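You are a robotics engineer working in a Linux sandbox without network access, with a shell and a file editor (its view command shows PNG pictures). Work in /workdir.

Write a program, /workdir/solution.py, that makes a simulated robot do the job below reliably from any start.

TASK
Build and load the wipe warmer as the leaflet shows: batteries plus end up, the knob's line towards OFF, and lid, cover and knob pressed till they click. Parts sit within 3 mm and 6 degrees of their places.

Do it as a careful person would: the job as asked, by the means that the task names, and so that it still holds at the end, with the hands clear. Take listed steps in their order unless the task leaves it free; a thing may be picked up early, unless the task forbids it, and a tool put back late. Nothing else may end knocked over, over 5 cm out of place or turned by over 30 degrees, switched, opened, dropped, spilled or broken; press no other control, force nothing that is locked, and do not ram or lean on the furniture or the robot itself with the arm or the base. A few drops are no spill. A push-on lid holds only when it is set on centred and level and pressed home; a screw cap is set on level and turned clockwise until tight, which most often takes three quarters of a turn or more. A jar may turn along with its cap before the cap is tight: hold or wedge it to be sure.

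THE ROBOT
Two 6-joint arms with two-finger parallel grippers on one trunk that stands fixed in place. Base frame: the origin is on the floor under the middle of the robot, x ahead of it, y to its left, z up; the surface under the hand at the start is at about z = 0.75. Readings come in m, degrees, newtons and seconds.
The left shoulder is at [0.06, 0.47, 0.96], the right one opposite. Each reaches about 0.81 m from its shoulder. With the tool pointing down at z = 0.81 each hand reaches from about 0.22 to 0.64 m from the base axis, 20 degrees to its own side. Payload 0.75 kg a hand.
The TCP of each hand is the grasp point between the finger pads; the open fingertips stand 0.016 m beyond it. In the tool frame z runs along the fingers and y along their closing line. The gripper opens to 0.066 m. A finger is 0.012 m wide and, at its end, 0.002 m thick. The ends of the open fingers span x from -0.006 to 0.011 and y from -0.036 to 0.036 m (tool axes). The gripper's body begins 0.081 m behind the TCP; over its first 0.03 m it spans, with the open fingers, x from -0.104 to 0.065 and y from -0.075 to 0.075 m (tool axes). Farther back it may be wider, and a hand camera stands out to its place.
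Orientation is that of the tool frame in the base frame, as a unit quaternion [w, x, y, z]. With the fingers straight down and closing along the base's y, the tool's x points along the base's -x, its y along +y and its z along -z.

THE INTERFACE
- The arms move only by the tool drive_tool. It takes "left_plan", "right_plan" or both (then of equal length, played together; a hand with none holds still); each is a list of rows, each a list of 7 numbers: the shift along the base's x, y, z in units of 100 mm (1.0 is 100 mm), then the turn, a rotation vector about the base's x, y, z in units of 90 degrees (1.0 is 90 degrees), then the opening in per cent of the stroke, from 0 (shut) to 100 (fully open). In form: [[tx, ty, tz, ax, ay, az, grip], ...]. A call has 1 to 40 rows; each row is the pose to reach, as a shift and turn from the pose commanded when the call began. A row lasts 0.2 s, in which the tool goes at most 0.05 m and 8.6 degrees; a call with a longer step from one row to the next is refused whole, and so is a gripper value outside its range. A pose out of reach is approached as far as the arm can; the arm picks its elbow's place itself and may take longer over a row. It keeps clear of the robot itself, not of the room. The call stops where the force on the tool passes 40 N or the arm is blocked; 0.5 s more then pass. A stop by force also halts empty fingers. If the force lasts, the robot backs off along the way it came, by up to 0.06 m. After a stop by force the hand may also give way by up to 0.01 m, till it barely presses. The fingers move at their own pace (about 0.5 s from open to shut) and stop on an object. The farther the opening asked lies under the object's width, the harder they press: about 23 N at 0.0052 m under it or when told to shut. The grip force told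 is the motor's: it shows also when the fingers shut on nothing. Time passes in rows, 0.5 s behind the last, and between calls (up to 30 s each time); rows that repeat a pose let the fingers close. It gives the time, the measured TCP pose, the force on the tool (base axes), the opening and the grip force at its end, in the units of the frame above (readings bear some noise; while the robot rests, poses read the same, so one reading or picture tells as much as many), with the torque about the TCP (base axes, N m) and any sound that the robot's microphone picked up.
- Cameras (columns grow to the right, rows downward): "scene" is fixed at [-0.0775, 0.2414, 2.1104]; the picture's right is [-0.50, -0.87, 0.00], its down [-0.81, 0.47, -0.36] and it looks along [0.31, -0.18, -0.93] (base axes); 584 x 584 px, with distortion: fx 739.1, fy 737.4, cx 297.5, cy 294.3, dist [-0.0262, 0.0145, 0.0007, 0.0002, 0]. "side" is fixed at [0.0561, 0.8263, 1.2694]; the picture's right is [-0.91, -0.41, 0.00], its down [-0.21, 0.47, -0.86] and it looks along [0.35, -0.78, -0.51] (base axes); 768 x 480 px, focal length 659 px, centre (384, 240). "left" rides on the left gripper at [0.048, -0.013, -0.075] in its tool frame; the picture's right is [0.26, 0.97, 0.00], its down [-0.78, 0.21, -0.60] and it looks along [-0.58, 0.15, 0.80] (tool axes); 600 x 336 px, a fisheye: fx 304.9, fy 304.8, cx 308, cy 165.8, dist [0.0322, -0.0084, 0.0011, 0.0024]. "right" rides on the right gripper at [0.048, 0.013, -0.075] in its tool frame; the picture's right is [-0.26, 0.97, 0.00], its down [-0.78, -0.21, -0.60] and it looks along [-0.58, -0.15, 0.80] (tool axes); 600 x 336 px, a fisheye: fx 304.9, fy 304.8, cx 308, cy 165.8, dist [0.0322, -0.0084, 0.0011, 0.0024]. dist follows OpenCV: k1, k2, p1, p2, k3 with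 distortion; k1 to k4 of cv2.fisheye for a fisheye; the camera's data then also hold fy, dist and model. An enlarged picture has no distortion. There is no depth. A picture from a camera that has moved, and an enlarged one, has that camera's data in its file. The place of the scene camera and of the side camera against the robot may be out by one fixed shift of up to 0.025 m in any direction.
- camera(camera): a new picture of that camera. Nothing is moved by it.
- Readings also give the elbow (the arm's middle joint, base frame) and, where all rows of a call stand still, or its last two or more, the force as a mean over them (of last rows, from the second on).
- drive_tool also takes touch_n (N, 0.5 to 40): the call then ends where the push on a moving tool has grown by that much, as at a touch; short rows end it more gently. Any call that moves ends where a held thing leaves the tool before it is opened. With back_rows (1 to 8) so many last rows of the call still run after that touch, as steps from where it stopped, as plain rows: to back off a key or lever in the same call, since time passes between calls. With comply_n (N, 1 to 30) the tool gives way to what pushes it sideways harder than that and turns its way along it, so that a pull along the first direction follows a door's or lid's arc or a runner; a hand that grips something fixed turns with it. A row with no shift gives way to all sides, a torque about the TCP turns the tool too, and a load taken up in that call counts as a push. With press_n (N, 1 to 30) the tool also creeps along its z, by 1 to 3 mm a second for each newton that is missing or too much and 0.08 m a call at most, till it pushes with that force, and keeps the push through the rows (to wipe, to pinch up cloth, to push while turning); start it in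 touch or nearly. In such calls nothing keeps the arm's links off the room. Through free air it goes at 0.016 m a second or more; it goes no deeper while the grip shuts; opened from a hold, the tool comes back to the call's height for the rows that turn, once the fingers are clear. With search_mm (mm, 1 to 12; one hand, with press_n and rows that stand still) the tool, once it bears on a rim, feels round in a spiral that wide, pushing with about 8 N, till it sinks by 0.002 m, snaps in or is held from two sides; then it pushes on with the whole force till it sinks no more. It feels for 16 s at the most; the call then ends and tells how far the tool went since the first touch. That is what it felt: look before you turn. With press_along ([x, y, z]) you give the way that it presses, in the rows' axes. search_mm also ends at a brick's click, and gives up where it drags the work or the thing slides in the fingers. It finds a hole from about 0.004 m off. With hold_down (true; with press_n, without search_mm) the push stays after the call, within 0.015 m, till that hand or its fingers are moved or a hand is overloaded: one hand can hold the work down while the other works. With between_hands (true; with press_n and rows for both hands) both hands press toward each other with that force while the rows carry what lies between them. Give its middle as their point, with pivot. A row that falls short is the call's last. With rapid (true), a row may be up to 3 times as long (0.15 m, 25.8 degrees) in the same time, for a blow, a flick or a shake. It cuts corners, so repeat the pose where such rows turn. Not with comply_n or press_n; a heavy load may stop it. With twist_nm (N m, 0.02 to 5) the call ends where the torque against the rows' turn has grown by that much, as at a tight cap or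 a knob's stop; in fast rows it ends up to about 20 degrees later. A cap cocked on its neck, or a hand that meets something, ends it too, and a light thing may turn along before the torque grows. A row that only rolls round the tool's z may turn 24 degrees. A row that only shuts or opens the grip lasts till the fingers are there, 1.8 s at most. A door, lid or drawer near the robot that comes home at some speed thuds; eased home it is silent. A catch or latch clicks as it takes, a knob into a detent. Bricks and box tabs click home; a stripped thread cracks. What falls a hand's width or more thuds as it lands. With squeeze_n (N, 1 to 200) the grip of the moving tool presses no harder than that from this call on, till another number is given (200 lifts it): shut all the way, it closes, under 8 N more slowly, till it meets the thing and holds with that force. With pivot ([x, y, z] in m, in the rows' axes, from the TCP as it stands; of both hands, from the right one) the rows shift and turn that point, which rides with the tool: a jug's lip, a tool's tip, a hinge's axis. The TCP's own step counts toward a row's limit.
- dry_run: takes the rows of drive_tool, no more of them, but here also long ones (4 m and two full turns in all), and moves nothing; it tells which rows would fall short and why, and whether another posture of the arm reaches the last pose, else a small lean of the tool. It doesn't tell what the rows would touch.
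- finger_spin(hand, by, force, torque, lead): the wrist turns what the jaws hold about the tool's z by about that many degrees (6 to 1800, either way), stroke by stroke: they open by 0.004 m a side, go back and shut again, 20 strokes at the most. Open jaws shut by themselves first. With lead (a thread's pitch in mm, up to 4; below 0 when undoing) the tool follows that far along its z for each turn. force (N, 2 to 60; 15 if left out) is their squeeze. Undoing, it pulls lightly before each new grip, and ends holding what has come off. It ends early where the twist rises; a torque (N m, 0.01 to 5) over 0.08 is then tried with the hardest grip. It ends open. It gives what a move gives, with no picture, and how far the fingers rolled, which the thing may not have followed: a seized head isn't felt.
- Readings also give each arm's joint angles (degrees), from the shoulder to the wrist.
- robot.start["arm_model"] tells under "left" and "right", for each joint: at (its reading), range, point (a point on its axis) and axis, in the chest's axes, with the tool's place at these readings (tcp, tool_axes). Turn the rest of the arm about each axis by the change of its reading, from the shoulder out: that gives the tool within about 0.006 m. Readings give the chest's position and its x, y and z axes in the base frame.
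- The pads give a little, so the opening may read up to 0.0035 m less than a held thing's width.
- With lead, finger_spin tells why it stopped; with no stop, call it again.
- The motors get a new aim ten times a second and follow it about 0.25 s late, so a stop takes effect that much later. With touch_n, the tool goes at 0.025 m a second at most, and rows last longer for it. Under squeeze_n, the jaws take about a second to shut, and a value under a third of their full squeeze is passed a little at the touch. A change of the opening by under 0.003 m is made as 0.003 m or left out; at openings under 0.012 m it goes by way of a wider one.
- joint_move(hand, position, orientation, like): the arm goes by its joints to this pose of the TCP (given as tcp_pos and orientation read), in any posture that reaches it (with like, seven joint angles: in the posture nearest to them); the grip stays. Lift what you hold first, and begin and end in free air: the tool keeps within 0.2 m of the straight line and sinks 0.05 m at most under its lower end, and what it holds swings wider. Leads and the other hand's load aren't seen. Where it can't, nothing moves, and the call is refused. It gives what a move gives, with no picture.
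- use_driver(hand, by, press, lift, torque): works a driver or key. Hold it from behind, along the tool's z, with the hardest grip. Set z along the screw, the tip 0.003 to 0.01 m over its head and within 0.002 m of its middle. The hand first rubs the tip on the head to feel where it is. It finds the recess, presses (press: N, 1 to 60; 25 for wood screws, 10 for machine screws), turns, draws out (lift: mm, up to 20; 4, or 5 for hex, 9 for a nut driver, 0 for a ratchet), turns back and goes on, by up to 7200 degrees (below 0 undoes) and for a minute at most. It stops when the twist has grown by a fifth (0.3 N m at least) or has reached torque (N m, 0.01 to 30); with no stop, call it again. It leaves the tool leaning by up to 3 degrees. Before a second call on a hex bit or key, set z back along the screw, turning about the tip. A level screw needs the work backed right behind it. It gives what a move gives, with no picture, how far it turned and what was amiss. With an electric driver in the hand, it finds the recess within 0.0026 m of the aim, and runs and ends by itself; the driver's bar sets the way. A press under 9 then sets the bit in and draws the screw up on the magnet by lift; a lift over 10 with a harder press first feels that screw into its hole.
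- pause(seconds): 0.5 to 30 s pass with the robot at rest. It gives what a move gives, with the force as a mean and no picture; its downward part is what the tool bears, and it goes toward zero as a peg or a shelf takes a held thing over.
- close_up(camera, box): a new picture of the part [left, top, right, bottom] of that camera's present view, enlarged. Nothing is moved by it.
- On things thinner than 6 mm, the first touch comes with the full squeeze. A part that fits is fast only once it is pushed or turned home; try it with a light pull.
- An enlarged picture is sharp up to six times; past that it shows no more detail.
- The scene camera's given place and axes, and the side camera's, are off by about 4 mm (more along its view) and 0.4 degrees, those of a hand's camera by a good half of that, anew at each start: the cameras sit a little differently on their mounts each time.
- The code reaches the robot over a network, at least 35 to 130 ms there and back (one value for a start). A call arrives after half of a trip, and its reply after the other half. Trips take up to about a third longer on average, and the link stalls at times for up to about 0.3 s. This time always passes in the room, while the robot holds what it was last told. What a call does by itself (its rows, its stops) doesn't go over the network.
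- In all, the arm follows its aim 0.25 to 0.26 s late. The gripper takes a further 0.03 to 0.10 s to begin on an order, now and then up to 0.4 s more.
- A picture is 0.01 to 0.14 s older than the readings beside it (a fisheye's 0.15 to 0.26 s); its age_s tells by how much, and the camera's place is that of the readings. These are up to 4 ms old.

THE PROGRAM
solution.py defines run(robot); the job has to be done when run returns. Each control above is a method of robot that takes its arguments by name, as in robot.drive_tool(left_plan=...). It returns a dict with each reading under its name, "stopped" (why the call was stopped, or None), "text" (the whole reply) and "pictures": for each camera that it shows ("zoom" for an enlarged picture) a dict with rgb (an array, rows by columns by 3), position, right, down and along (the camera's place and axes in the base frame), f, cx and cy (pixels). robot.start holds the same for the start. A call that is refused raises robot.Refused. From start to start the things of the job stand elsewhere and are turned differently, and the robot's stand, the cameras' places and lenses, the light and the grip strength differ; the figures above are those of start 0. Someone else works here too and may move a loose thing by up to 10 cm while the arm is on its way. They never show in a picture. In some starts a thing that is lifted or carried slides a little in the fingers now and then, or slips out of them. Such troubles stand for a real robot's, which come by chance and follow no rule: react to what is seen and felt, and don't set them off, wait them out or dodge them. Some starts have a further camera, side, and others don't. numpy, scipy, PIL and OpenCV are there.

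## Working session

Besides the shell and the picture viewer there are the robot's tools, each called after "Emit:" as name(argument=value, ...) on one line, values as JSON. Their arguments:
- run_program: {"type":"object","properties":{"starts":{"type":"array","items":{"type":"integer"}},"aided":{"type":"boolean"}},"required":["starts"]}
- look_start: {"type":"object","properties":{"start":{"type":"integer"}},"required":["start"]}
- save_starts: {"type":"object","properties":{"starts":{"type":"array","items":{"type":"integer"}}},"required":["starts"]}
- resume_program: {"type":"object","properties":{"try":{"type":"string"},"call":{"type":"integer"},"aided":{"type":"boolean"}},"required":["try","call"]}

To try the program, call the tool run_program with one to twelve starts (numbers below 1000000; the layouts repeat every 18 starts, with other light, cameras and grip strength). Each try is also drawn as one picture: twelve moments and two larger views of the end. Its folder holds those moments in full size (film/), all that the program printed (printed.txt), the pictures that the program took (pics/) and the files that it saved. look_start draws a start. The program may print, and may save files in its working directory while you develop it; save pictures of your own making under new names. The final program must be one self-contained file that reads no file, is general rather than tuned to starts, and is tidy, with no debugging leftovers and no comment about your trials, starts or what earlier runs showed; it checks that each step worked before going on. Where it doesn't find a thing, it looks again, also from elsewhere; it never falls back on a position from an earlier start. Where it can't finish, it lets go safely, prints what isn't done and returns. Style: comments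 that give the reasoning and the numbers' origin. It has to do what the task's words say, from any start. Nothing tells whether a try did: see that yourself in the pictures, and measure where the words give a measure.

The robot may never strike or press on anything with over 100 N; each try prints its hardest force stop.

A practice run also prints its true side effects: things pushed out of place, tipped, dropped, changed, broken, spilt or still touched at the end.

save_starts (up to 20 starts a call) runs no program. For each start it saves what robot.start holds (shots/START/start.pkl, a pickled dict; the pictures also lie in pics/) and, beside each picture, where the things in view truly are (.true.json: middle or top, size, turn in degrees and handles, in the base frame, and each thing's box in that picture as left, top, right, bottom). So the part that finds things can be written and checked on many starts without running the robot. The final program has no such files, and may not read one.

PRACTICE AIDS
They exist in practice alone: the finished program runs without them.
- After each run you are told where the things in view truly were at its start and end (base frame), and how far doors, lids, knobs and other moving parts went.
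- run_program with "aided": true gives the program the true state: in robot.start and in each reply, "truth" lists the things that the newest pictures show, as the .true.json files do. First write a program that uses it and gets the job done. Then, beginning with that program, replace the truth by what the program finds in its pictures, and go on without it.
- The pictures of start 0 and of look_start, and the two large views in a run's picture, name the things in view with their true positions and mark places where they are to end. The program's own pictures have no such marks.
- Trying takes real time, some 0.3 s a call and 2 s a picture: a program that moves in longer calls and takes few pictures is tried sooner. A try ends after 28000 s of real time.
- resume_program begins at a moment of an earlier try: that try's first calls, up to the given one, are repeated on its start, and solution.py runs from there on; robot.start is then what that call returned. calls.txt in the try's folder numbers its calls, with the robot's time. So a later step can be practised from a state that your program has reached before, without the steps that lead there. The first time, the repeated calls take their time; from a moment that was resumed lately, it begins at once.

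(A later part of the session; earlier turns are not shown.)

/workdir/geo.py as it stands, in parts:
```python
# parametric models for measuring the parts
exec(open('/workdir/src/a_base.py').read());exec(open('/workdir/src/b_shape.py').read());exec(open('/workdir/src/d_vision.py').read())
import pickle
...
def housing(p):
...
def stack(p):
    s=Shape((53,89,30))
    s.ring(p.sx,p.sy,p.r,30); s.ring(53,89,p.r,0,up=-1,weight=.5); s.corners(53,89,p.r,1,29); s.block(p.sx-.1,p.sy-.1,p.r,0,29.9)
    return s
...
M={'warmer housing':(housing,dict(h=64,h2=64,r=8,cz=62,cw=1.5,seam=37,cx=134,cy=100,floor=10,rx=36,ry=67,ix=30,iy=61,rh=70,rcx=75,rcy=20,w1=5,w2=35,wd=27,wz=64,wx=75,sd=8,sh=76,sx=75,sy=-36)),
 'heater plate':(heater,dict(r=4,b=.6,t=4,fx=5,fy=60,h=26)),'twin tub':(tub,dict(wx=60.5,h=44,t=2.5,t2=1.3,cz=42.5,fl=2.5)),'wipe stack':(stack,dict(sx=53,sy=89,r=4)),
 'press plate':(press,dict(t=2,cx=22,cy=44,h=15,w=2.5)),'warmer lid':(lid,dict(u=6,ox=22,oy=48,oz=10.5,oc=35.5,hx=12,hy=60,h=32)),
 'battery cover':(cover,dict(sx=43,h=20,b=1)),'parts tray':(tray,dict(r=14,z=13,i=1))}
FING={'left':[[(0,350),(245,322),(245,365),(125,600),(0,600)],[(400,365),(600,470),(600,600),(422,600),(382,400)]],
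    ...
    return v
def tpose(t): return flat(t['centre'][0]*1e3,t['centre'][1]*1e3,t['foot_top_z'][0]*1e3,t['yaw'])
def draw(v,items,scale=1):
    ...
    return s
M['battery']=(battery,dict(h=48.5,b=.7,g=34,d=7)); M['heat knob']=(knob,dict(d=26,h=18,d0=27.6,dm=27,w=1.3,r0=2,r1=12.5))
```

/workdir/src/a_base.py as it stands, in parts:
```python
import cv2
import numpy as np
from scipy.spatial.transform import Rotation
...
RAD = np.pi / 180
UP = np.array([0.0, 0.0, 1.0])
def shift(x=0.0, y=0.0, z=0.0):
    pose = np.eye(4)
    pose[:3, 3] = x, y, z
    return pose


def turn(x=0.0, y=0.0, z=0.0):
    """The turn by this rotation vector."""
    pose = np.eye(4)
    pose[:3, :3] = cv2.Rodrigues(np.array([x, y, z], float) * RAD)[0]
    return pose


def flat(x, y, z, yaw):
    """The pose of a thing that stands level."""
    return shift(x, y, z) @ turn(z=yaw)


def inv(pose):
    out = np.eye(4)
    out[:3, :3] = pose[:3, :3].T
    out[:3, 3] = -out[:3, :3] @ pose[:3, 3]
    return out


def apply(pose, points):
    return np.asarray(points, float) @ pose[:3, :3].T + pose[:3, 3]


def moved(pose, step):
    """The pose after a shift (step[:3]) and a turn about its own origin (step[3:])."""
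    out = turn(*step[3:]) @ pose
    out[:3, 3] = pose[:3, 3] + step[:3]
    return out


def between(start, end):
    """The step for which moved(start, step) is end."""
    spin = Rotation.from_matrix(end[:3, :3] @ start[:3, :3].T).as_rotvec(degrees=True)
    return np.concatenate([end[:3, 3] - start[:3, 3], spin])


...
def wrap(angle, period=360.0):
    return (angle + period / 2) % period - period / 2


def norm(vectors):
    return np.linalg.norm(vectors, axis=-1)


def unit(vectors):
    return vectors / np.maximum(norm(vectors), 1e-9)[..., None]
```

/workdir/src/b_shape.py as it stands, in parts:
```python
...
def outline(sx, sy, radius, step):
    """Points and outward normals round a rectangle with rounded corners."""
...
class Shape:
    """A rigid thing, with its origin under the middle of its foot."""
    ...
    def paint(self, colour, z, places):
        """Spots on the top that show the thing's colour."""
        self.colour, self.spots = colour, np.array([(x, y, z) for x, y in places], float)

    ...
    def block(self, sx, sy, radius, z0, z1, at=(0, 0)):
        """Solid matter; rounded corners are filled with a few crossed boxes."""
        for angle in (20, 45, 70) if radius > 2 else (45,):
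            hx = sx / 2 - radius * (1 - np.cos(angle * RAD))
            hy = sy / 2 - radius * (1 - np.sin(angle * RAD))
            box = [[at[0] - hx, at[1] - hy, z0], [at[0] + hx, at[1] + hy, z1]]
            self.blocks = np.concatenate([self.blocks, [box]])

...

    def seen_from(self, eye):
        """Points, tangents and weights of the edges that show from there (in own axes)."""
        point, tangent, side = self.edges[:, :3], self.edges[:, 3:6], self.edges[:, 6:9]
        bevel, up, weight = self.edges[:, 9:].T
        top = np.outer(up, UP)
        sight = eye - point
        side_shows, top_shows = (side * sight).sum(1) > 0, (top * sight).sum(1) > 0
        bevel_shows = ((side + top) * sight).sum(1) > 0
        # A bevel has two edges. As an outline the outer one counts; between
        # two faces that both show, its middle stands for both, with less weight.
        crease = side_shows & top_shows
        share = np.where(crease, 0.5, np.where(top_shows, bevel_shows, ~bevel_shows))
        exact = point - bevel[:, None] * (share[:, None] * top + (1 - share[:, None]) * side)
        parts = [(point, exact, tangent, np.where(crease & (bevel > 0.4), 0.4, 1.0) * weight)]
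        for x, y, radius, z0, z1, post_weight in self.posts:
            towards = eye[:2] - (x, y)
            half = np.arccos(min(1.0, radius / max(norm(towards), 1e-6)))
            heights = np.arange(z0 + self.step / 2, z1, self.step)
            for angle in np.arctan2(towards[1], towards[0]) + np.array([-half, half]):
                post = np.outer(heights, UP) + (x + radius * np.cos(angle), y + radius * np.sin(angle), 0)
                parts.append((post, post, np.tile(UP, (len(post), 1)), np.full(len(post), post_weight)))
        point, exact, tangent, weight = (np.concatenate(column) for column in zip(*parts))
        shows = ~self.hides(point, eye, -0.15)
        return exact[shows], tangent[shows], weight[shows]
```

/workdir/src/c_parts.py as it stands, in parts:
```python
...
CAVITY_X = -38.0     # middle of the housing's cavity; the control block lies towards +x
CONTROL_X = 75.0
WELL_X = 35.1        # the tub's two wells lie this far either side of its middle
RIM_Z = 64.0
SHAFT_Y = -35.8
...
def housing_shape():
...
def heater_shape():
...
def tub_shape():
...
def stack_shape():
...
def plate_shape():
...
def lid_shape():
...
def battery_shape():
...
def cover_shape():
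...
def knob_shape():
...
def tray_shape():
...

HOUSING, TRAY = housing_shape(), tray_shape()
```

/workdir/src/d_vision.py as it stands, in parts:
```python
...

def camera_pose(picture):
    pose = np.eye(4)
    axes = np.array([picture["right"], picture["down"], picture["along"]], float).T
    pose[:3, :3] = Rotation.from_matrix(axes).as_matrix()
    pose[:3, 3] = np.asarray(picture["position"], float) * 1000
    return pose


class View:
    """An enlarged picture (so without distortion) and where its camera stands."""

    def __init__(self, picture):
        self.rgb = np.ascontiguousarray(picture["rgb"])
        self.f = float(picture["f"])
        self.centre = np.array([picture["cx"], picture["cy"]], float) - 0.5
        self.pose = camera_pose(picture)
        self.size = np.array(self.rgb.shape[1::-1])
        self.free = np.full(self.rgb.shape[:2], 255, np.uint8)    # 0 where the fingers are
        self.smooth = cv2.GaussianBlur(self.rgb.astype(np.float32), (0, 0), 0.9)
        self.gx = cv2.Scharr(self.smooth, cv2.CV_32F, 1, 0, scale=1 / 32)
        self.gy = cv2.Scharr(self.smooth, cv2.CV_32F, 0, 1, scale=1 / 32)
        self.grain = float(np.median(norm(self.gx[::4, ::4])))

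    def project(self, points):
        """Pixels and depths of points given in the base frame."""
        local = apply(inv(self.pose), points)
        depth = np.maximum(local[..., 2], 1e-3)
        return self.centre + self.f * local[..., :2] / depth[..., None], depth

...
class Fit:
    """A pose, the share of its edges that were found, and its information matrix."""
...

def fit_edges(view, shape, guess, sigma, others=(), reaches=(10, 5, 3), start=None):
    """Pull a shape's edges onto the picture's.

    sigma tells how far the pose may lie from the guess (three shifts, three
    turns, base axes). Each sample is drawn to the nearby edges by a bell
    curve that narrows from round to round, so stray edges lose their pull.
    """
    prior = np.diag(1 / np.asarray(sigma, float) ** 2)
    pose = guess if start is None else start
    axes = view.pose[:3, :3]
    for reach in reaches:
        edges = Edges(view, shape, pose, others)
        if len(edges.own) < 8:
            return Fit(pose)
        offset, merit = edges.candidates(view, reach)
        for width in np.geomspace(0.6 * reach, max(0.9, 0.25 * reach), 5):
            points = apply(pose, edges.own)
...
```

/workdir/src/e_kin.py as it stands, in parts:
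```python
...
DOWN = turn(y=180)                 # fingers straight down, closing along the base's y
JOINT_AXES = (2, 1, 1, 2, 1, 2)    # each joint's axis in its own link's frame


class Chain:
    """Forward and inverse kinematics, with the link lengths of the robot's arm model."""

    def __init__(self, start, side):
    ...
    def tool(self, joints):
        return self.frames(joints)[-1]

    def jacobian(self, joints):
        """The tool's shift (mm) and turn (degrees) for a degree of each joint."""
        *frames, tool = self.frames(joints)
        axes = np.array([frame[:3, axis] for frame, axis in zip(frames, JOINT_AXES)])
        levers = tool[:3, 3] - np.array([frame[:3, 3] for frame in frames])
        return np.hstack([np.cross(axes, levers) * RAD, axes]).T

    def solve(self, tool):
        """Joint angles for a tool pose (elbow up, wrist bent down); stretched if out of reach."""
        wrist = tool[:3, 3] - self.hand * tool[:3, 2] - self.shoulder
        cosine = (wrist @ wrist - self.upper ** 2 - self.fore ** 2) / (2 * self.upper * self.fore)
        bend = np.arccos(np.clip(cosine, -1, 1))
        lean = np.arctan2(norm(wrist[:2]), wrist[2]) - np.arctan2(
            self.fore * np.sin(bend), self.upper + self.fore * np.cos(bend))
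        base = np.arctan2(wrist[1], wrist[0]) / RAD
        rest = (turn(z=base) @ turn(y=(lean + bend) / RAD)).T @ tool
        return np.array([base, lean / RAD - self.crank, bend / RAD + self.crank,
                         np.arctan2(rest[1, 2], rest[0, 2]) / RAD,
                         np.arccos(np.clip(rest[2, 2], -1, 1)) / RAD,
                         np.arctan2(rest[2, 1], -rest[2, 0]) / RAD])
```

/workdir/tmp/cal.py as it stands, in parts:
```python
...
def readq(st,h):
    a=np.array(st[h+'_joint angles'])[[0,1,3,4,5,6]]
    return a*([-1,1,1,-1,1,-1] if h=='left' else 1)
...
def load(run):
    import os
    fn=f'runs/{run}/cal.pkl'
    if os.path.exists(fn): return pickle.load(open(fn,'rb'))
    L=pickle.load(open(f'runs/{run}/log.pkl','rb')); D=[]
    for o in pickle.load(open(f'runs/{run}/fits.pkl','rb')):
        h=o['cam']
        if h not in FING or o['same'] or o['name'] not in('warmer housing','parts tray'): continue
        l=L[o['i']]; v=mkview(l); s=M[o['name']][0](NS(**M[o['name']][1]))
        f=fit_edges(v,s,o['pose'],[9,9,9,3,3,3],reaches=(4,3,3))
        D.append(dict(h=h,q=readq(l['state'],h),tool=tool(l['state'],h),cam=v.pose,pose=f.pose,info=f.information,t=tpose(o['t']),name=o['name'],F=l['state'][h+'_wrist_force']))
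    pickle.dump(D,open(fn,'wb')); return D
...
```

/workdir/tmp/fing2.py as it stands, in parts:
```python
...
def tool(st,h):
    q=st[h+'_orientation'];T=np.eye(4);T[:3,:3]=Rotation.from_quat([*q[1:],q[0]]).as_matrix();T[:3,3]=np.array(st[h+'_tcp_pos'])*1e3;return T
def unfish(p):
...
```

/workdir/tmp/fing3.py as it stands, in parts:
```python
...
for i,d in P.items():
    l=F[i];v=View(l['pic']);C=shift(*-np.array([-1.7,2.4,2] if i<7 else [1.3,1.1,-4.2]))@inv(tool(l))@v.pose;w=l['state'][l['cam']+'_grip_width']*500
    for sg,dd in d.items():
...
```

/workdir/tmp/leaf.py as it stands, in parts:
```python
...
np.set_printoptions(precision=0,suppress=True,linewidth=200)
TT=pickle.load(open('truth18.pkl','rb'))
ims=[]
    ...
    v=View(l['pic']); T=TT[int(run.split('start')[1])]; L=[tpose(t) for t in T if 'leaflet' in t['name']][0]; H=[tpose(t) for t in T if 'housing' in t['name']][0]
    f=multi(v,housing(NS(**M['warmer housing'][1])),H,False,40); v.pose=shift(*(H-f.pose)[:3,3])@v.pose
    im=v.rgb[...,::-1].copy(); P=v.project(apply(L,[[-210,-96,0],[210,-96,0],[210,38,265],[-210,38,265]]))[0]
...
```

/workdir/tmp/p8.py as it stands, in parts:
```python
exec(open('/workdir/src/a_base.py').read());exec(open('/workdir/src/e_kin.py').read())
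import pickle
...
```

View /workdir/tmp/b.png

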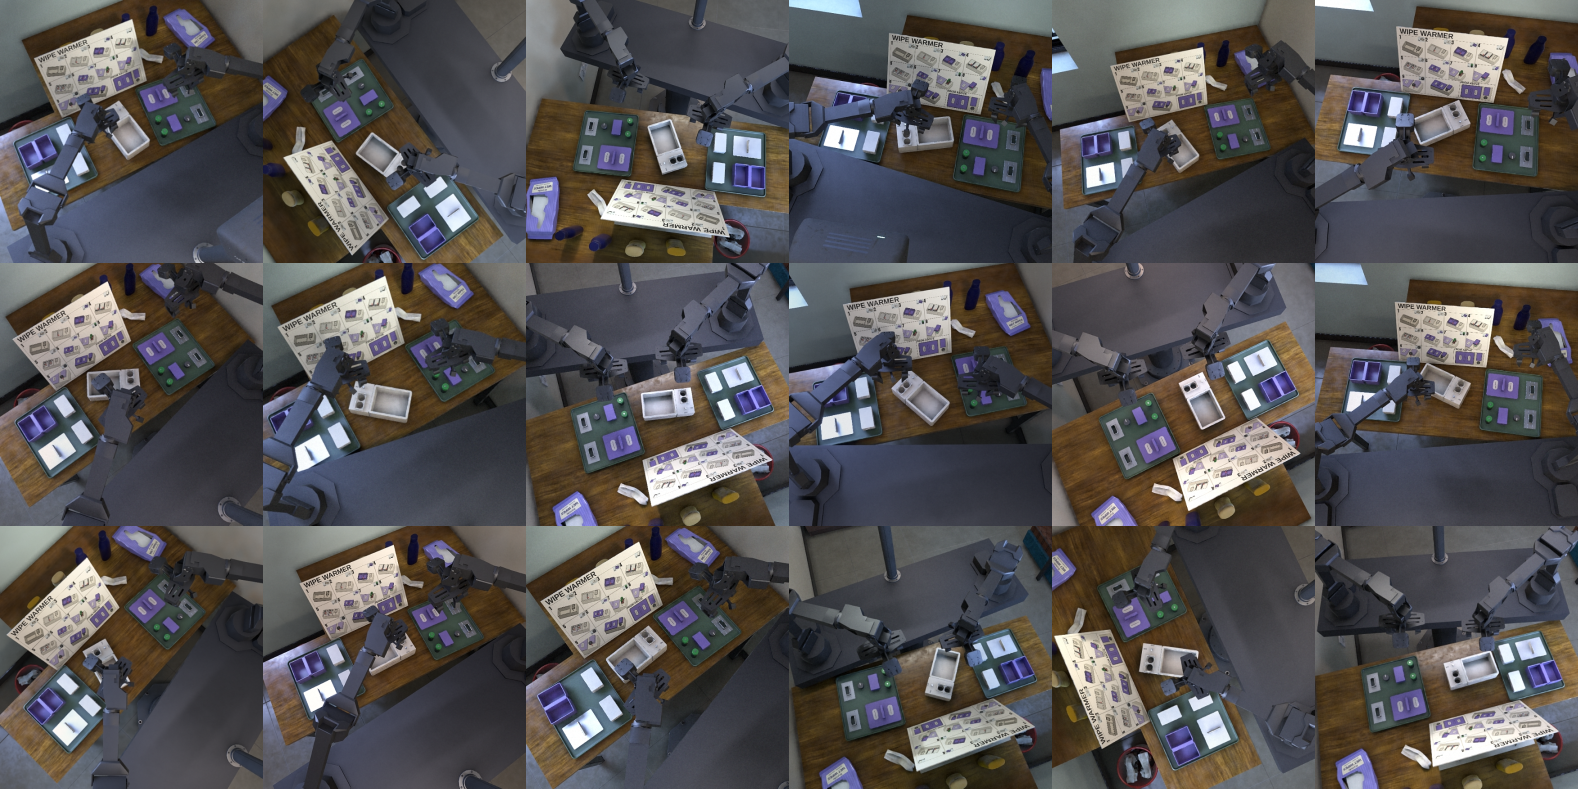

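```bash
cd /workdir && python3 - <<'E'
s=open('src/c_parts.py').read()
s=s.replace("""HOUSING, TRAY = housing_shape(), tray_shape()
""",'''def leaflet_shape():
    """A page that leans back by 30 degrees, towards +y; the origin is on its lower edge."""
    shape = Shape((420, 306, 265), step=8)
    corners = [(-210, 0, 1), (210, 0, 1), (210, 153, 265), (-210, 153, 265)]
    for k in range(4):
        shape.line(corners[k - 1], corners[k])
    for y in np.arange(5, 150, 10.0):
        shape.block(420, 10, 0, 0, (y - 5) * 265 / 153 + 0.5, (0, y))
    shape.paint("white", 7, [(x, 4) for x in range(-200, 201, 40)])
    return shape


@dataclass(eq=False)
class Kind:
    name: str
    shape: Shape
    symmetry: float            # it looks the same after this turn
    grips: tuple = ()          # (direction in its own frame, width) along which the fingers may close
    tips: float = 0.0          # height of the fingertips over its foot
    mouth: float = 0.0         # height of its foot over its seat where it meets its hole
    drop: float = 0.0          # height of its foot over its seat where the fingers have to let go
    clicks: bool = False


def round_grips(width):
    return tuple((direction, width) for direction in range(0, 180, 15))


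HOUSING = Kind("housing", housing_shape(), 360)
TRAY = Kind("tray", tray_shape(), 180)
LEAFLET = Kind("leaflet", leaflet_shape(), 360)
HEATER = Kind("heater plate", heater_shape(), 180, ((0, 5),), tips=13, mouth=54)
TUB = Kind("twin tub", tub_shape(), 180, ((0, 15.2),), tips=31, mouth=50)
# No finger fits beside a stack or a battery in its well, so these slide the last bit.
STACK = Kind("wipe stack", stack_shape(), 180, ((0, 53),), tips=21, mouth=41, drop=28)
PLATE = Kind("press plate", plate_shape(), 180, ((0, 22), (90, 44)), tips=7.5, mouth=11)
LID = Kind("lid", lid_shape(), 180, ((0, 12),), tips=18, mouth=6, clicks=True)
BATTERY = Kind("battery", battery_shape(), 15, round_grips(26), tips=37, mouth=42, drop=7)
COVER = Kind("battery cover", cover_shape(), 180, ((0, 43),), tips=10, mouth=6, clicks=True)
KNOB = Kind("knob", knob_shape(), 360, round_grips(27), tips=8, mouth=11, clicks=True)

# The leaflet's steps in their order, each with its seat in the housing. OFF is
# printed on the housing's -y side, so the knob sits with the housing's own yaw.
STEPS = (
    (HEATER, shift(CAVITY_X, 0, 10)),
    (TUB, shift(CAVITY_X, 0, 14)),
    (STACK, shift(CAVITY_X - WELL_X, 0, 17)),
    (STACK, shift(CAVITY_X + WELL_X, 0, 17)),
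    (PLATE, shift(CAVITY_X - WELL_X, 0, 47)),
    (PLATE, shift(CAVITY_X + WELL_X, 0, 47)),
    (LID, shift(CAVITY_X, 0, 58)),
    (BATTERY, shift(CONTROL_X, 5, 28)),
    (BATTERY, shift(CONTROL_X, 35, 28)),
    (COVER, shift(CONTROL_X, 20, RIM_Z)),
    (KNOB, shift(CONTROL_X, SHAFT_Y, 65)),
)
''')
open('src/c_parts.py','w').write(s)
s=open('src/a_base.py').read()
s=s.replace("import cv2\n","from dataclasses import dataclass\n\nimport cv2\n",1)
open('src/a_base.py','w').write(s)
s=open('src/b_shape.py').read()
s=s.replace('''    def seen_from(self, eye):''','''    def distance(self, points):
        """How far points (in own axes) are from the blocks and the room under them."""
        under, over = self.blocks[:, 0] - points[..., None, :], points[..., None, :] - self.blocks[:, 1]
        under[..., 2] = 0
        return norm(np.maximum(np.maximum(under, over), 0)).min(-1)

    def seen_from(self, eye):''')
open('src/b_shape.py','w').write(s)
s=open('src/e_kin.py').read()
i=s.index('    def solve(self, tool):')
s=s[:i]+'''    def wrist(self, tool):
        """The wrist's place, seen from the shoulder."""
        return tool[..., :3, 3] - self.hand * tool[..., :3, 2] - self.shoulder

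    def solve(self, tool):
        """Joint angles for tool poses (elbow up, wrist bent down); stretched if out of reach."""
        wrist = self.wrist(tool)
        cosine = (norm(wrist) ** 2 - self.upper ** 2 - self.fore ** 2) / (2 * self.upper * self.fore)
        bend = np.arccos(np.clip(cosine, -1, 1))
        lean = np.arctan2(norm(wrist[..., :2]), wrist[..., 2]) - np.arctan2(
            self.fore * np.sin(bend), self.upper + self.fore * np.cos(bend))
        out = unit(wrist * (1, 1, 0))
        along = out * np.sin(lean + bend)[..., None] + UP * np.cos(lean + bend)[..., None]
        left = np.cross(UP, out)
        rest = np.stack([np.cross(left, along), left, along], -2) @ tool[..., :3, :3]
        angles = np.stack([np.arctan2(out[..., 1], out[..., 0]), lean, bend,
                           np.arctan2(rest[..., 1, 2], rest[..., 0, 2]),
                           np.arccos(np.clip(rest[..., 2, 2], -1, 1)),
                           np.arctan2(rest[..., 2, 1], -rest[..., 2, 0])], -1)
        return angles / RAD + (0, -self.crank, self.crank, 0, 0, 0)

    def strain(self, tool):
        """How awkward tool poses are: 0 at ease, about 1 near a limit, infinite beyond it."""
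        stretch = norm(self.wrist(tool))
        joints = self.solve(tool)
        pitch, spin = joints[..., 4], np.abs(joints[..., 5])
        cost = np.maximum(0, 1 + (stretch - WORK_STRETCH) / 25) ** 2 + (spin / MOST_SPIN) ** 2
        return np.where((stretch < WORK_STRETCH) & (stretch > 200) & (pitch > 20) & (spin < MOST_SPIN),
                        cost, np.inf)

    def within_reach(self, tool):
        """The pose, drawn in level towards the shoulder as far as need be."""
        wrist = self.wrist(tool)
        excess = norm(wrist[:2]) - np.sqrt(FREE_STRETCH ** 2 - wrist[2] ** 2)
        return shift(*-max(0.0, excess) * unit(wrist[:2])) @ tool
'''
s=s.replace("""JOINT_AXES = (2, 1, 1, 2, 1, 2)    # each joint's axis in its own link's frame
""","""JOINT_AXES = (2, 1, 1, 2, 1, 2)    # each joint's axis in its own link's frame
# Shoulder to wrist is 606 mm at full stretch. These leave the elbow bent by 24 and 18 degrees.
WORK_STRETCH = 593.0
FREE_STRETCH = 598.0
MOST_SPIN = 162.0                  # the joint ends at 175, and its reading may be 6 out
""")
open('src/e_kin.py','w').write(s)
E
cat > src/f_hand.py <<'E'


# ----------------------------------------------------------------------------
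# The hand, in the tool frame. The fingers were measured in the hand cameras'
# pictures; the rest follows the robot's description.
# ----------------------------------------------------------------------------

FULL_OPENING = 66.0
TIP = np.array([4.3, 0.0, 16.0])     # midway between the fingertips


def finger_points(profile, opening):
    """Points (x, depth behind the inner face, z) on both fingers. The inner faces toe in."""
    x, depth, z = np.array(profile, float).T
    y = opening / 2 + depth + 0.11 * (TIP[2] - z)
    return np.array([np.column_stack([x, side * y, z]) for side in (-1, 1)])


# A finger is a wedge, which stands on a rounded root.
WEDGE = [(-0.4, 0, 16), (9, 0, 16), (-0.4, 2.8, 16), (9, 2.8, 16),
         (-20, 0, -38), (20.3, 0, -38), (-20, 20, -38), (20.3, 20, -38)]
ROOT = [(x, depth, z) for depth in (0, 22)
        for x, z in ((-20, -38), (20.3, -38), (27.5, -46), (29, -51), (10, -70), (-34, -70))]
# The crisp lines of a finger: its end, its two flanks and the window in it.
FINGER_LINES = [((9, 0, 16), (-0.35, 0, 16)), ((-0.35, 0, 16), (-14.75, 0, -24)),
                ((9, 2.83, 16), (16, 14, -19)), ((3.14, 0, -0.9), (6.74, 0, -20.9)),
                ((3.14, 0, -0.9), (-3.86, 0, -20.9))]


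def finger_shape(opening):
    shape = Shape((0, 0, 0), step=1.2)
    for line in FINGER_LINES:
        for start, end in finger_points(line, opening):
            shape.line(start, end)
    return shape


def hand_points(opening):
    """Points on the hand's underside, and the room to be kept round each."""
    wedge = np.array(WEDGE, float)
    rungs = [wedge[:4] + share * (wedge[4:] - wedge[:4]) for share in (0, 0.15, 0.35, 0.6, 1)]
    fingers = finger_points(np.vstack(rungs + [ROOT]), opening).reshape(-1, 3)
    camera = [(x, y, -68) for x in (35, 50, 66) for y in (-30, -15, 0, 15, 30)]
    rail = [(x, y, -81) for x in (-25, 0, 25) for y in (-75, -55, -35, 35, 55, 75)]
    bracket = [(x, y, -94) for x in (-108, -88, -68, -48) for y in (-30, 0, 30)]
    body = np.array(camera + rail + bracket, float)
    return np.vstack([fingers, body]), np.repeat([0.5, 6.0], [len(fingers), len(body)])


def grasp_pose(spot, direction, lean=0.0):
    """The tool with its tips at a spot, closing along a direction, leaning about that line."""
    return shift(*spot) @ turn(z=direction - 90) @ DOWN @ turn(y=lean) @ shift(*-TIP)


def room(tools, opening, obstacles):
    """The least spare room of the hand at each tool pose, among (shape, pose) obstacles."""
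    points, margins = hand_points(opening)
    spare = np.full(tools.shape[:-2], 50.0)
    for shape, pose in obstacles:
        own = inv(pose) @ tools
        if norm(own[..., :2, 3]).min() < norm(shape.size[:2]) / 2 + 170:
            spots = points @ np.swapaxes(own[..., :3, :3], -1, -2) + own[..., None, :3, 3]
            spare = np.minimum(spare, (shape.distance(spots) - margins).min(-1))
    return spare
E
cat > tmp/plan0.py <<'E'
for f in 'a_base b_shape c_parts d_vision e_kin f_hand'.split(): exec(open(f'/workdir/src/{f}.py').read())
import pickle,sys
np.set_printoptions(precision=1,suppress=True,linewidth=200)
TT=pickle.load(open('truth18.pkl','rb'))
def tpose(t): return flat(t['centre'][0]*1e3,t['centre'][1]*1e3,t['foot_top_z'][0]*1e3,t['yaw'])
NM={'warmer housing':HOUSING,'heater plate':HEATER,'twin tub':TUB,'wipe stack':STACK,'press plate':PLATE,'warmer lid':LID,'battery':BATTERY,'battery cover':COVER,'heat knob':KNOB,'parts tray':TRAY}
st=pickle.load(open('shots/0/start.pkl','rb')); CH=[Chain(st,h) for h in('left','right')]
LEANS=np.arange(-32,33,4)
def cramp(r): return np.where(r>0,np.maximum(0,1-r/8)**2,np.inf)
def grasps(k):
    D=np.array([(d+a,w) for d,w in k.grips for a in(0,180)])
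    return D,np.array([[grasp_pose((0,0,k.tips+4.7*abs(np.sin(l*RAD))),d,l) for l in LEANS] for d,w in D])
for s,T in TT.items():
    th=[(NM[t['name']],tpose(t)) for t in T if t['name'] in NM]; H=[p for k,p in th if k is HOUSING][0]; trays=[p for k,p in th if k is TRAY]
    if len(trays)<2: print(s,'tray missing'); continue
    loose=[x for x in th if x[0].grips]; seated=[(HOUSING.shape,np.eye(4))]
    C=np.array([moved(H,np.array([x,y,0,0,0,a])) for x in range(-105,106,15) for y in range(-135,136,15) for a in range(-90,91,10)])
    fp=np.c_[outline(226,116,9,20)[0],np.zeros(len(outline(226,116,9,20)[0]))+5]
    P=fp@C[:,:3,:3].swapaxes(1,2)+C[:,None,:3,3]
    hull=cv2.convexHull(np.vstack([apply(t,[[a*135,b*150,0] for a in(-1,1) for b in(-1,1)]) for t in trays]+[apply(H,fp)])[:,:2].astype(np.float32))[:,0]
    ed=unit(np.roll(hull,-1,0)-hull); ins=((P[:,:,None,:2]-hull)*ed[:,::-1]*(-1,1)).sum(-1).min((1,2))
    ok=(ins>-.1)
    for t in trays: ok&=TRAY.shape.distance(apply(inv(t),P)).min(1)>8
    D=np.array([between(H,c) for c in C]); ok|=norm(D)<1e-6; C=C[ok];D=D[ok]
    cost=[];lean=[]
    for k,seat in STEPS:
        c=[x for x in loose if x[0] is k]
        if not c: continue
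        x=c[0]; loose=[y for y in loose if y is not x]; Dg,G=grasps(k)
        same=abs(wrap(Dg[:,None,0]-Dg[:,0],k.symmetry))<1
        r1=np.array([room(x[1]@g,min(66,w+14),[(y[0].shape,y[1]) for y in loose]+[(TRAY.shape,t) for t in trays]) for g,(d,w) in zip(G,Dg)])
        r2=np.array([room(seat@shift(z=k.drop)@g,w+6,seated) for g,(d,w) in zip(G,Dg)])
        tot=[]
        for ch in CH:
            pk=ch.strain(shift(z=10)@x[1]@G)+cramp(r1); pk=np.where(same[:,:,None],pk[None],np.inf).min(1)
            tot.append(pk+cramp(r2)+(LEANS/14)**2+ch.strain(C[:,None,None]@seat@shift(z=k.mouth+4)@G) if np.isfinite(pk).any() else np.full((len(C),)+pk.shape,np.inf))
        tot=np.array(tot).min((0,2)); cost.append(tot.min(1)); lean.append(LEANS[tot.argmin(1)])
        seated.append((k.shape,seat))
    cost=np.array(cost);lean=np.where(np.isfinite(cost),lean,99); i0=norm(D).argmin()
    for nm,sl in (('L',slice(0,4)),('R',slice(4,None))):
        out=[]
        for lim in (0,30,90):
            t=cost[sl].sum(0)+np.where(abs(D[:,5])<=lim,0,np.inf)+norm(D[:,:2])/100+abs(D[:,5])/40; i=t.argmin() if lim else i0
            out.append('%s %.0f %s'%(D[i,[0,1,5]].round().astype(int),cost[sl,i].sum(),lean[sl,i]) if np.isfinite(t[i]) or not lim else 'no')
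        print(s,nm,' | '.join(out))
E
export OMP_NUM_THREADS=1; python3 tmp/plan0.py | sed 's/  */ /g'
```

```text
0 L [0 0 0] 1 [0 0 0 0] | [0 0 0] 1 [0 0 0 0] | [0 0 0] 1 [0 0 0 0]
0 R [0 0 0] 11 [ 0 -4 0 -16 -20 20 -8] | [-30 -45 -10] 3 [ 0 0 0 -4 -8 -4 0] | [-30 -45 -10] 3 [ 0 0 0 -4 -8 -4 0]
1 L [0 0 0] inf [24 28 99 -4] | [-45 45 -20] 2 [ 0 0 -4 0] | [-45 45 -20] 2 [ 0 0 -4 0]
1 R [0 0 0] 15 [ 0 -8 -4 -20 -16 16 28] | [-60 -45 30] 3 [ 0 0 0 0 0 0 -4] | [-45 -60 40] 2 [0 0 0 0 0 0 0]
2 L [0 0 0] 2 [ 0 -4 0 -4] | [-15 0 0] 1 [0 0 0 0] | [-15 0 0] 1 [0 0 0 0]
2 R [0 0 0] inf [ -8 -24 99 -32 99 99 99] | no | [-45 -30 80] 18 [ -8 -12 -12 -24 -16 -20 28]
3 L [0 0 0] 5 [ 0 0 20 0] | [-15 30 -10] 2 [0 0 0 0] | [-15 30 -10] 2 [0 0 0 0]
3 R [0 0 0] 16 [ -4 -12 -8 -20 -16 20 28] | [-30 -15 30] 5 [ -4 -4 -4 -8 0 -4 -16] | [-30 -45 50] 3 [-4 0 0 0 0 0 -4]
4 L [0 0 0] 11 [-20 -20 -16 -24] | [15 75 0] 3 [ -8 -8 -4 -12] | [15 75 0] 3 [ -8 -8 -4 -12]
4 R [0 0 0] 10 [ 0 0 0 -16 -20 20 -8] | [-30 -75 -20] 2 [0 0 0 0 0 0 0] | [-30 -75 -20] 2 [0 0 0 0 0 0 0]
5 L [0 0 0] inf [99 99 16 99] | [-75 45 -30] 3 [ 0 -4 0 -12] | [-75 45 -30] 3 [ 0 -4 0 -12]
5 R [0 0 0] 7 [ 16 -8 -12 -4 -12 -8 0] | [-45 -15 10] 2 [-4 0 0 0 -4 0 0] | [-45 -15 10] 2 [-4 0 0 0 -4 0 0]
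6 tray missing
7 L [0 0 0] 2 [4 0 0 0] | [0 0 0] 2 [4 0 0 0] | [0 0 0] 2 [4 0 0 0]
7 R [0 0 0] inf [ -8 -24 99 -20 -24 99 99] | no | [ 30 -135 -50] 9 [ 0 0 0 -16 -20 -20 -8]
8 L [0 0 0] 2 [0 0 0 0] | [0 0 0] 2 [0 0 0 0] | [0 0 0] 2 [0 0 0 0]
8 R [0 0 0] inf [-12 -28 32 -20 -24 99 99] | no | [ 15 -60 90] 17 [ 32 -16 -24 -8 -4 -4 12]
9 L [0 0 0] 1 [0 0 0 0] | [0 0 0] 1 [0 0 0 0] | [0 0 0] 1 [0 0 0 0]
9 R [0 0 0] inf [ 0 -16 -20 -28 99 99 99] | [ 15 -90 -30] 15 [ 0 0 0 -16 -20 32 -16] | [ 0 -45 -90] 6 [-12 -8 -12 -8 -16 -12 0]
10 L [0 0 0] 2 [ 0 -4 -8 0] | [-15 15 0] 2 [ 0 0 -4 0] | [-15 15 0] 2 [ 0 0 -4 0]
10 R [0 0 0] inf [ 99 99 99 -20 -16 -20 28] | [ 0 -105 0] 17 [ 32 -16 28 -4 0 0 8] | [ 0 -105 0] 17 [ 32 -16 28 -4 0 0 8]
11 L [0 0 0] 10 [-16 -20 -16 -20] | [-75 60 0] 1 [0 0 0 0] | [-75 60 0] 1 [0 0 0 0]
11 R [0 0 0] inf [-24 -8 99 4 0 0 0] | [-75 -45 30] 2 [-4 0 0 4 0 0 0] | [-45 -45 50] 2 [-4 0 0 0 0 0 0]
12 L [0 0 0] 4 [ -4 -4 0 -16] | [-15 30 0] 2 [ 0 0 0 -4] | [-15 30 0] 2 [ 0 0 0 -4]
12 R [0 0 0] inf [ 99 -12 -12 -20 -28 20 -12] | [ -45 -105 0] 2 [ 0 0 0 0 -4 0 0] | [ -45 -105 0] 2 [ 0 0 0 0 -4 0 0]
13 L [0 0 0] 4 [ -4 -8 0 -12] | [-15 30 0] 2 [ 0 0 0 -4] | [-15 30 0] 2 [ 0 0 0 -4]
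13 R [0 0 0] 5 [-12 0 -8 4 0 0 0] | [-30 -45 0] 2 [0 0 0 4 0 0 0] | [-30 -45 0] 2 [0 0 0 4 0 0 0]
14 L [0 0 0] inf [ 99 99 -24 99] | no | no
14 R [0 0 0] inf [ 99 16 99 -8 -12 -8 0] | [-60 -15 30] 4 [-12 -4 -8 0 -8 -4 0] | [-75 -15 40] 3 [-8 -4 -4 0 -8 -4 0]
15 L [0 0 0] 2 [0 0 0 0] | [0 0 0] 2 [0 0 0 0] | [0 0 0] 2 [0 0 0 0]
15 R [0 0 0] 6 [ -4 -4 -8 -8 -16 -8 0] | [-15 -45 0] 2 [ 0 0 0 0 -4 0 0] | [-15 -45 0] 2 [ 0 0 0 0 -4 0 0]
16 L [0 0 0] 2 [0 0 0 0] | [0 0 0] 2 [0 0 0 0] | [0 0 0] 2 [0 0 0 0]
16 R [0 0 0] 8 [ -8 -8 -8 -12 -20 -16 -4] | [-30 -30 -10] 2 [-4 0 0 0 -8 -4 0] | [-30 -30 -10] 2 [-4 0 0 0 -8 -4 0]
17 L [0 0 0] 2 [0 0 0 0] | [0 0 0] 2 [0 0 0 0] | [0 0 0] 2 [0 0 0 0]
17 R [0 0 0] inf [ 99 32 99 -16 -20 -20 -8] | [ -30 -105 10] 3 [-12 0 -8 0 0 0 0] | [ -30 -105 10] 3 [-12 0 -8 0 0 0 0]
```

```bash
cd /workdir && python3 - <<'E'
s=open('src/a_base.py').read()
s+='''

def spread(sigma, frame, pose):
    """A pose's errors as columns, where they are independent shifts and turns of another frame."""
    axes = frame[:3, :3]
    swing = np.cross(axes.T, pose[:3, 3] - frame[:3, 3]).T * RAD
    return np.block([[axes, swing], [np.zeros((3, 3)), axes]]) * np.asarray(sigma, float)


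class Trouble(Exception):
    """A step did not go as it should."""
'''
open('src/a_base.py','w').write(s)
s=open('src/d_vision.py').read()
s=s.replace('''def fit_edges(view, shape, guess, sigma, others=(), reaches=(10, 5, 3), start=None):''','''def fit_edges(view, shape, guess, errors, others=(), reaches=(10, 5, 3), start=None):''')
s=s.replace('''    sigma tells how far the pose may lie from the guess (three shifts, three
    turns, base axes). Each sample is drawn to the nearby edges by a bell
    curve that narrows from round to round, so stray edges lose their pull.
    """
    prior = np.diag(1 / np.asarray(sigma, float) ** 2)
''','''    errors tells how far the pose may lie from the guess (see spread). Each
    sample is drawn to the nearby edges by a bell curve that narrows from
    round to round, so stray edges lose their pull.
    """
    prior = np.linalg.inv(errors @ errors.T)
''')
s=s.replace('''    def __init__(self, picture):
''','''    def __init__(self, picture, pose):
''').replace("self.pose = camera_pose(picture)","self.pose = pose")
s+='''

def best_fit(view, shape, guess, errors, others=(), tries=8, reaches=(20, 10, 5, 3)):
    """The best of several fits from starts scattered round the guess; a clear one ends the search."""
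    scatter = np.random.default_rng(0).normal(size=(tries, 6))
    best, best_merit = Fit(guess), -np.inf
    for k in range(tries):
        start = moved(guess, errors @ scatter[k] * (k > 0))
        if k % 4 == 3:
            start = moved(best.pose, errors @ scatter[k] / 3)
        fit = fit_edges(view, shape, guess, errors, others, reaches, start)
        strain = norm(np.linalg.solve(errors, between(guess, fit.pose)))
        merit = fit.support * fit.score - 0.3 * strain ** 2
        if merit > best_merit:
            best, best_merit = fit, merit
        if best.score > 0.88:
            break
    return best
'''
open('src/d_vision.py','w').write(s)
E
sed -i 's/^exec(open(.\/workdir\/src\/a_base.py.*$/exec(open("\/workdir\/old\/vis_v1.py").read())/' geo.py; mkdir -p old; python3 - <<'E'
s=''.join(open(f'/workdir/src/{f}.py').read() for f in ('a_base','b_shape','d_vision'))
s=s.replace("prior = np.linalg.inv(errors @ errors.T)","prior = np.diag(1 / np.asarray(errors, float) ** 2)").replace("picture, pose):","picture):").replace("self.pose = pose\n        self.size","self.pose = camera_pose(picture)\n        self.size")
open('/workdir/old/vis_v1.py','w').write(s)
E
cat > src/g_arm.py <<'E'


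# ----------------------------------------------------------------------------
# One arm. Its poses are the true ones: the readings corrected by the joints'
# offsets, which are found anew from the hand camera's pictures.
# ----------------------------------------------------------------------------

WIDE_BOX = [60, 0, 540, 160]       # of a hand camera's picture: the fingers and all that is under them
STIFFNESS = np.array([45, 220, 220, 15, 50, 8]) * RAD     # N m a degree, from pressing on a table
ROW_MM, ROW_DEGREES = 34.0, 6.0    # under the limits of 50 and 8.6, with room for the slack


def slack(radius):
    """Where friction leaves each joint against its aim after moving up (first row) or down.

    The shoulder bears the arm's weight, so its share grows with the tool's distance.
    """
    far = (radius - 350) / 200
    return np.array([[-0.28, 0.28 + 0.27 * far, 0.0, -0.16, -0.1, -0.22],
                     [0.3, 1.42 + 0.75 * far, 0.93, 0.18, 0.17, 0.33]])


class Arm:
    def __init__(self, robot, side):
        self.robot, self.side = robot, side
        self.chain = Chain(robot.start, side)
        self.offsets = np.zeros(6)
        self.slack_error = np.zeros((2, 6))
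        self.opening = FULL_OPENING        # as asked for; width is as read
        self.heard = ""
        self.read(robot.start)
        self.command = self.chain.tool(self.joints)
        self.given_mount = inv(self.command) @ camera_pose(robot.start["pictures"][side])
        self.mount = self.given_mount
        # Over the robot's own platform the arm hides nothing and is clear of the other one.
        outward = np.sign(self.chain.shoulder[1])
        self.rest = flat(*self.chain.shoulder + (-20, -230 * outward, 60), -90 * outward) @ DOWN

    def read(self, reply):
        joints = np.array(reply[self.side + "_joint angles"])[[0, 1, 3, 4, 5, 6]] * self.chain.signs
        # The angles are rounded to 0.1 degree, or 1 mm; the tool's place is read ten times finer.
        miss = np.array(reply[self.side + "_tcp_pos"]) * 1000 - self.chain.tool(joints)[:3, 3]
        self.joints = joints + np.linalg.pinv(self.chain.jacobian(joints)[:3]) @ miss
        self.width = reply[self.side + "_grip_width"] * 1000
        self.force = np.array(reply[self.side + "_wrist_force"], float)

    @property
    def tool(self):
        return self.chain.tool(self.joints + self.offsets)

    def send(self, aims):
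        """Play rows of joint aims. Rows count from the pose last commanded, so that is kept."""
        for first in range(0, len(aims), 40):
            poses = [self.chain.tool(aim) for aim in aims[first:first + 40]]
            rows = [[*map(float, between(self.command, pose) / np.repeat([100, 90], 3)),
                     float(100 * self.opening / FULL_OPENING)] for pose in poses]
            try:
                reply = self.robot.drive_tool(**{self.side + "_plan": rows})
            except self.robot.Refused as refusal:
                raise Trouble(f"a move was refused: {refusal}") from refusal
            self.read(reply)
            self.heard += reply["text"]
            self.command = poses[-1]
            if reply["stopped"] or "commanded pose is now the measured" in reply["text"]:
                self.command = self.chain.tool(self.joints)
            if reply["stopped"]:
                raise Trouble(reply["stopped"])

    def follow(self, path, push=0.0, free=True):
        """Go through the poses, each joint aimed ahead by its friction, bearing down by push (N)."""
        wanted = np.vstack([self.joints, self.chain.solve(np.array(path)) - self.offsets])
        count = len(wanted)
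        aims = []
        for k, (joints, load) in enumerate(zip(wanted, np.broadcast_to(push, count))):
            travel = wanted[min(k + 2, count - 1)] - wanted[max(k - 3, 0)]
            way = np.clip(travel / 0.12, -1, 1)
            share = np.array([1 + way, 1 - way]) / 2
            radius = norm(self.chain.tool(joints)[:2, 3] - self.chain.shoulder[:2])
            torque = -load * self.chain.jacobian(joints)[2] / RAD / 1000
            aims.append(joints - (share * (slack(radius) + self.slack_error)).sum(0) + torque / STIFFNESS)
        self.send(self.lead_in(aims[0]) + aims[1:] + aims[-1:])
        if free:
            self.slack_error += 0.2 * share * np.clip(self.joints - wanted[-1], -0.4, 0.4)

    def lead_in(self, aim):
        """Rows from the present command to this aim."""
        step = between(self.command, self.chain.tool(aim))
        count = int(max(norm(step[:3]) / ROW_MM, norm(step[3:]) / ROW_DEGREES)) + 1
        return list(np.linspace(self.chain.solve(self.command), aim, count + 1)[1:])

    def line(self, start, end, pace=ROW_MM):
        """Poses along a straight line, eased in and out. The wrist turns the way its joints allow."""
        first, last = self.chain.solve(start), self.chain.solve(end)
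        shares = np.linspace(0, 1, 9)
        samples = [self.chain.tool(first + share * (last - first)) for share in shares]
        turning = 8 * max(norm(between(a, b)[3:]) for a, b in zip(samples, samples[1:]))
        length = max(norm(end[:3, 3] - start[:3, 3]) / pace, turning / ROW_DEGREES)
        speeds = np.array([0.4] + [1.0] * int(np.ceil(length - 0.8)) + [0.4])
        path = []
        for share in np.cumsum(speeds) / speeds.sum():
            pose = self.chain.tool(first + share * (last - first))
            pose[:3, 3] = start[:3, 3] + share * (end[:3, 3] - start[:3, 3])
            path.append(self.chain.within_reach(pose))
        return path

    def go(self, *poses, pace=ROW_MM, **options):
        stops = [self.tool] + [self.chain.within_reach(pose) for pose in poses]
        self.follow([pose for a, b in zip(stops, stops[1:]) for pose in self.line(a, b, pace)], **options)

    def settle(self, pose, point, tolerance, tries=4):
        """Correct the pose until a point of the tool frame is within tolerance; height counts half."""
        for attempt in range(tries + 1):
            miss = (apply(self.tool, point) - apply(pose, point)) * (1, 1, 0.5)
            if norm(miss) < tolerance or attempt == tries:
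                return norm(miss)
            self.go(pose)

    def grip(self, opening):
        """Move the fingers; at 0 they squeeze whatever is between them."""
        self.opening = min(opening, FULL_OPENING)
        self.send([self.chain.solve(self.command)] * 2)

    def start_up(self):
        """A move by the joints to the resting pose also makes the commanded pose known."""
        try:
            reply = self.robot.joint_move(
                hand=self.side, position=list(map(float, self.rest[:3, 3] / 1000)),
                orientation=list(map(float, np.roll(Rotation.from_matrix(self.rest[:3, :3]).as_quat(), 1))),
                like=list(map(float, np.insert(self.chain.solve(self.rest) * self.chain.signs, 2, 0))))
        except self.robot.Refused:
            self.go(self.rest)
        else:
            self.read(reply)
            self.command = self.chain.tool(self.joints) if reply["stopped"] else self.rest

    def look(self, box=WIDE_BOX):
        """The hand camera's view, taken at rest, with the fingers masked."""
        for _ in range(3):
            picture = self.robot.close_up(camera=self.side, box=box)["pictures"]["zoom"]
            drift = between(self.chain.tool(self.joints) @ self.given_mount, camera_pose(picture))
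            if norm(drift * np.repeat([1, 2], 3)) < 1.0:
                break
            self.read(self.robot.pause(seconds=0.5))
        view = View(picture, self.tool @ self.mount)
        for profile in (WEDGE, ROOT):
            for finger in finger_points(profile, self.width):
                hull = cv2.convexHull(view.project(apply(self.tool, finger))[0].round().astype(np.int32))
                cv2.fillConvexPoly(view.free, hull, 0)
                cv2.polylines(view.free, [hull], True, 0, 9)
        return view
E
```

```text
(no output)
```

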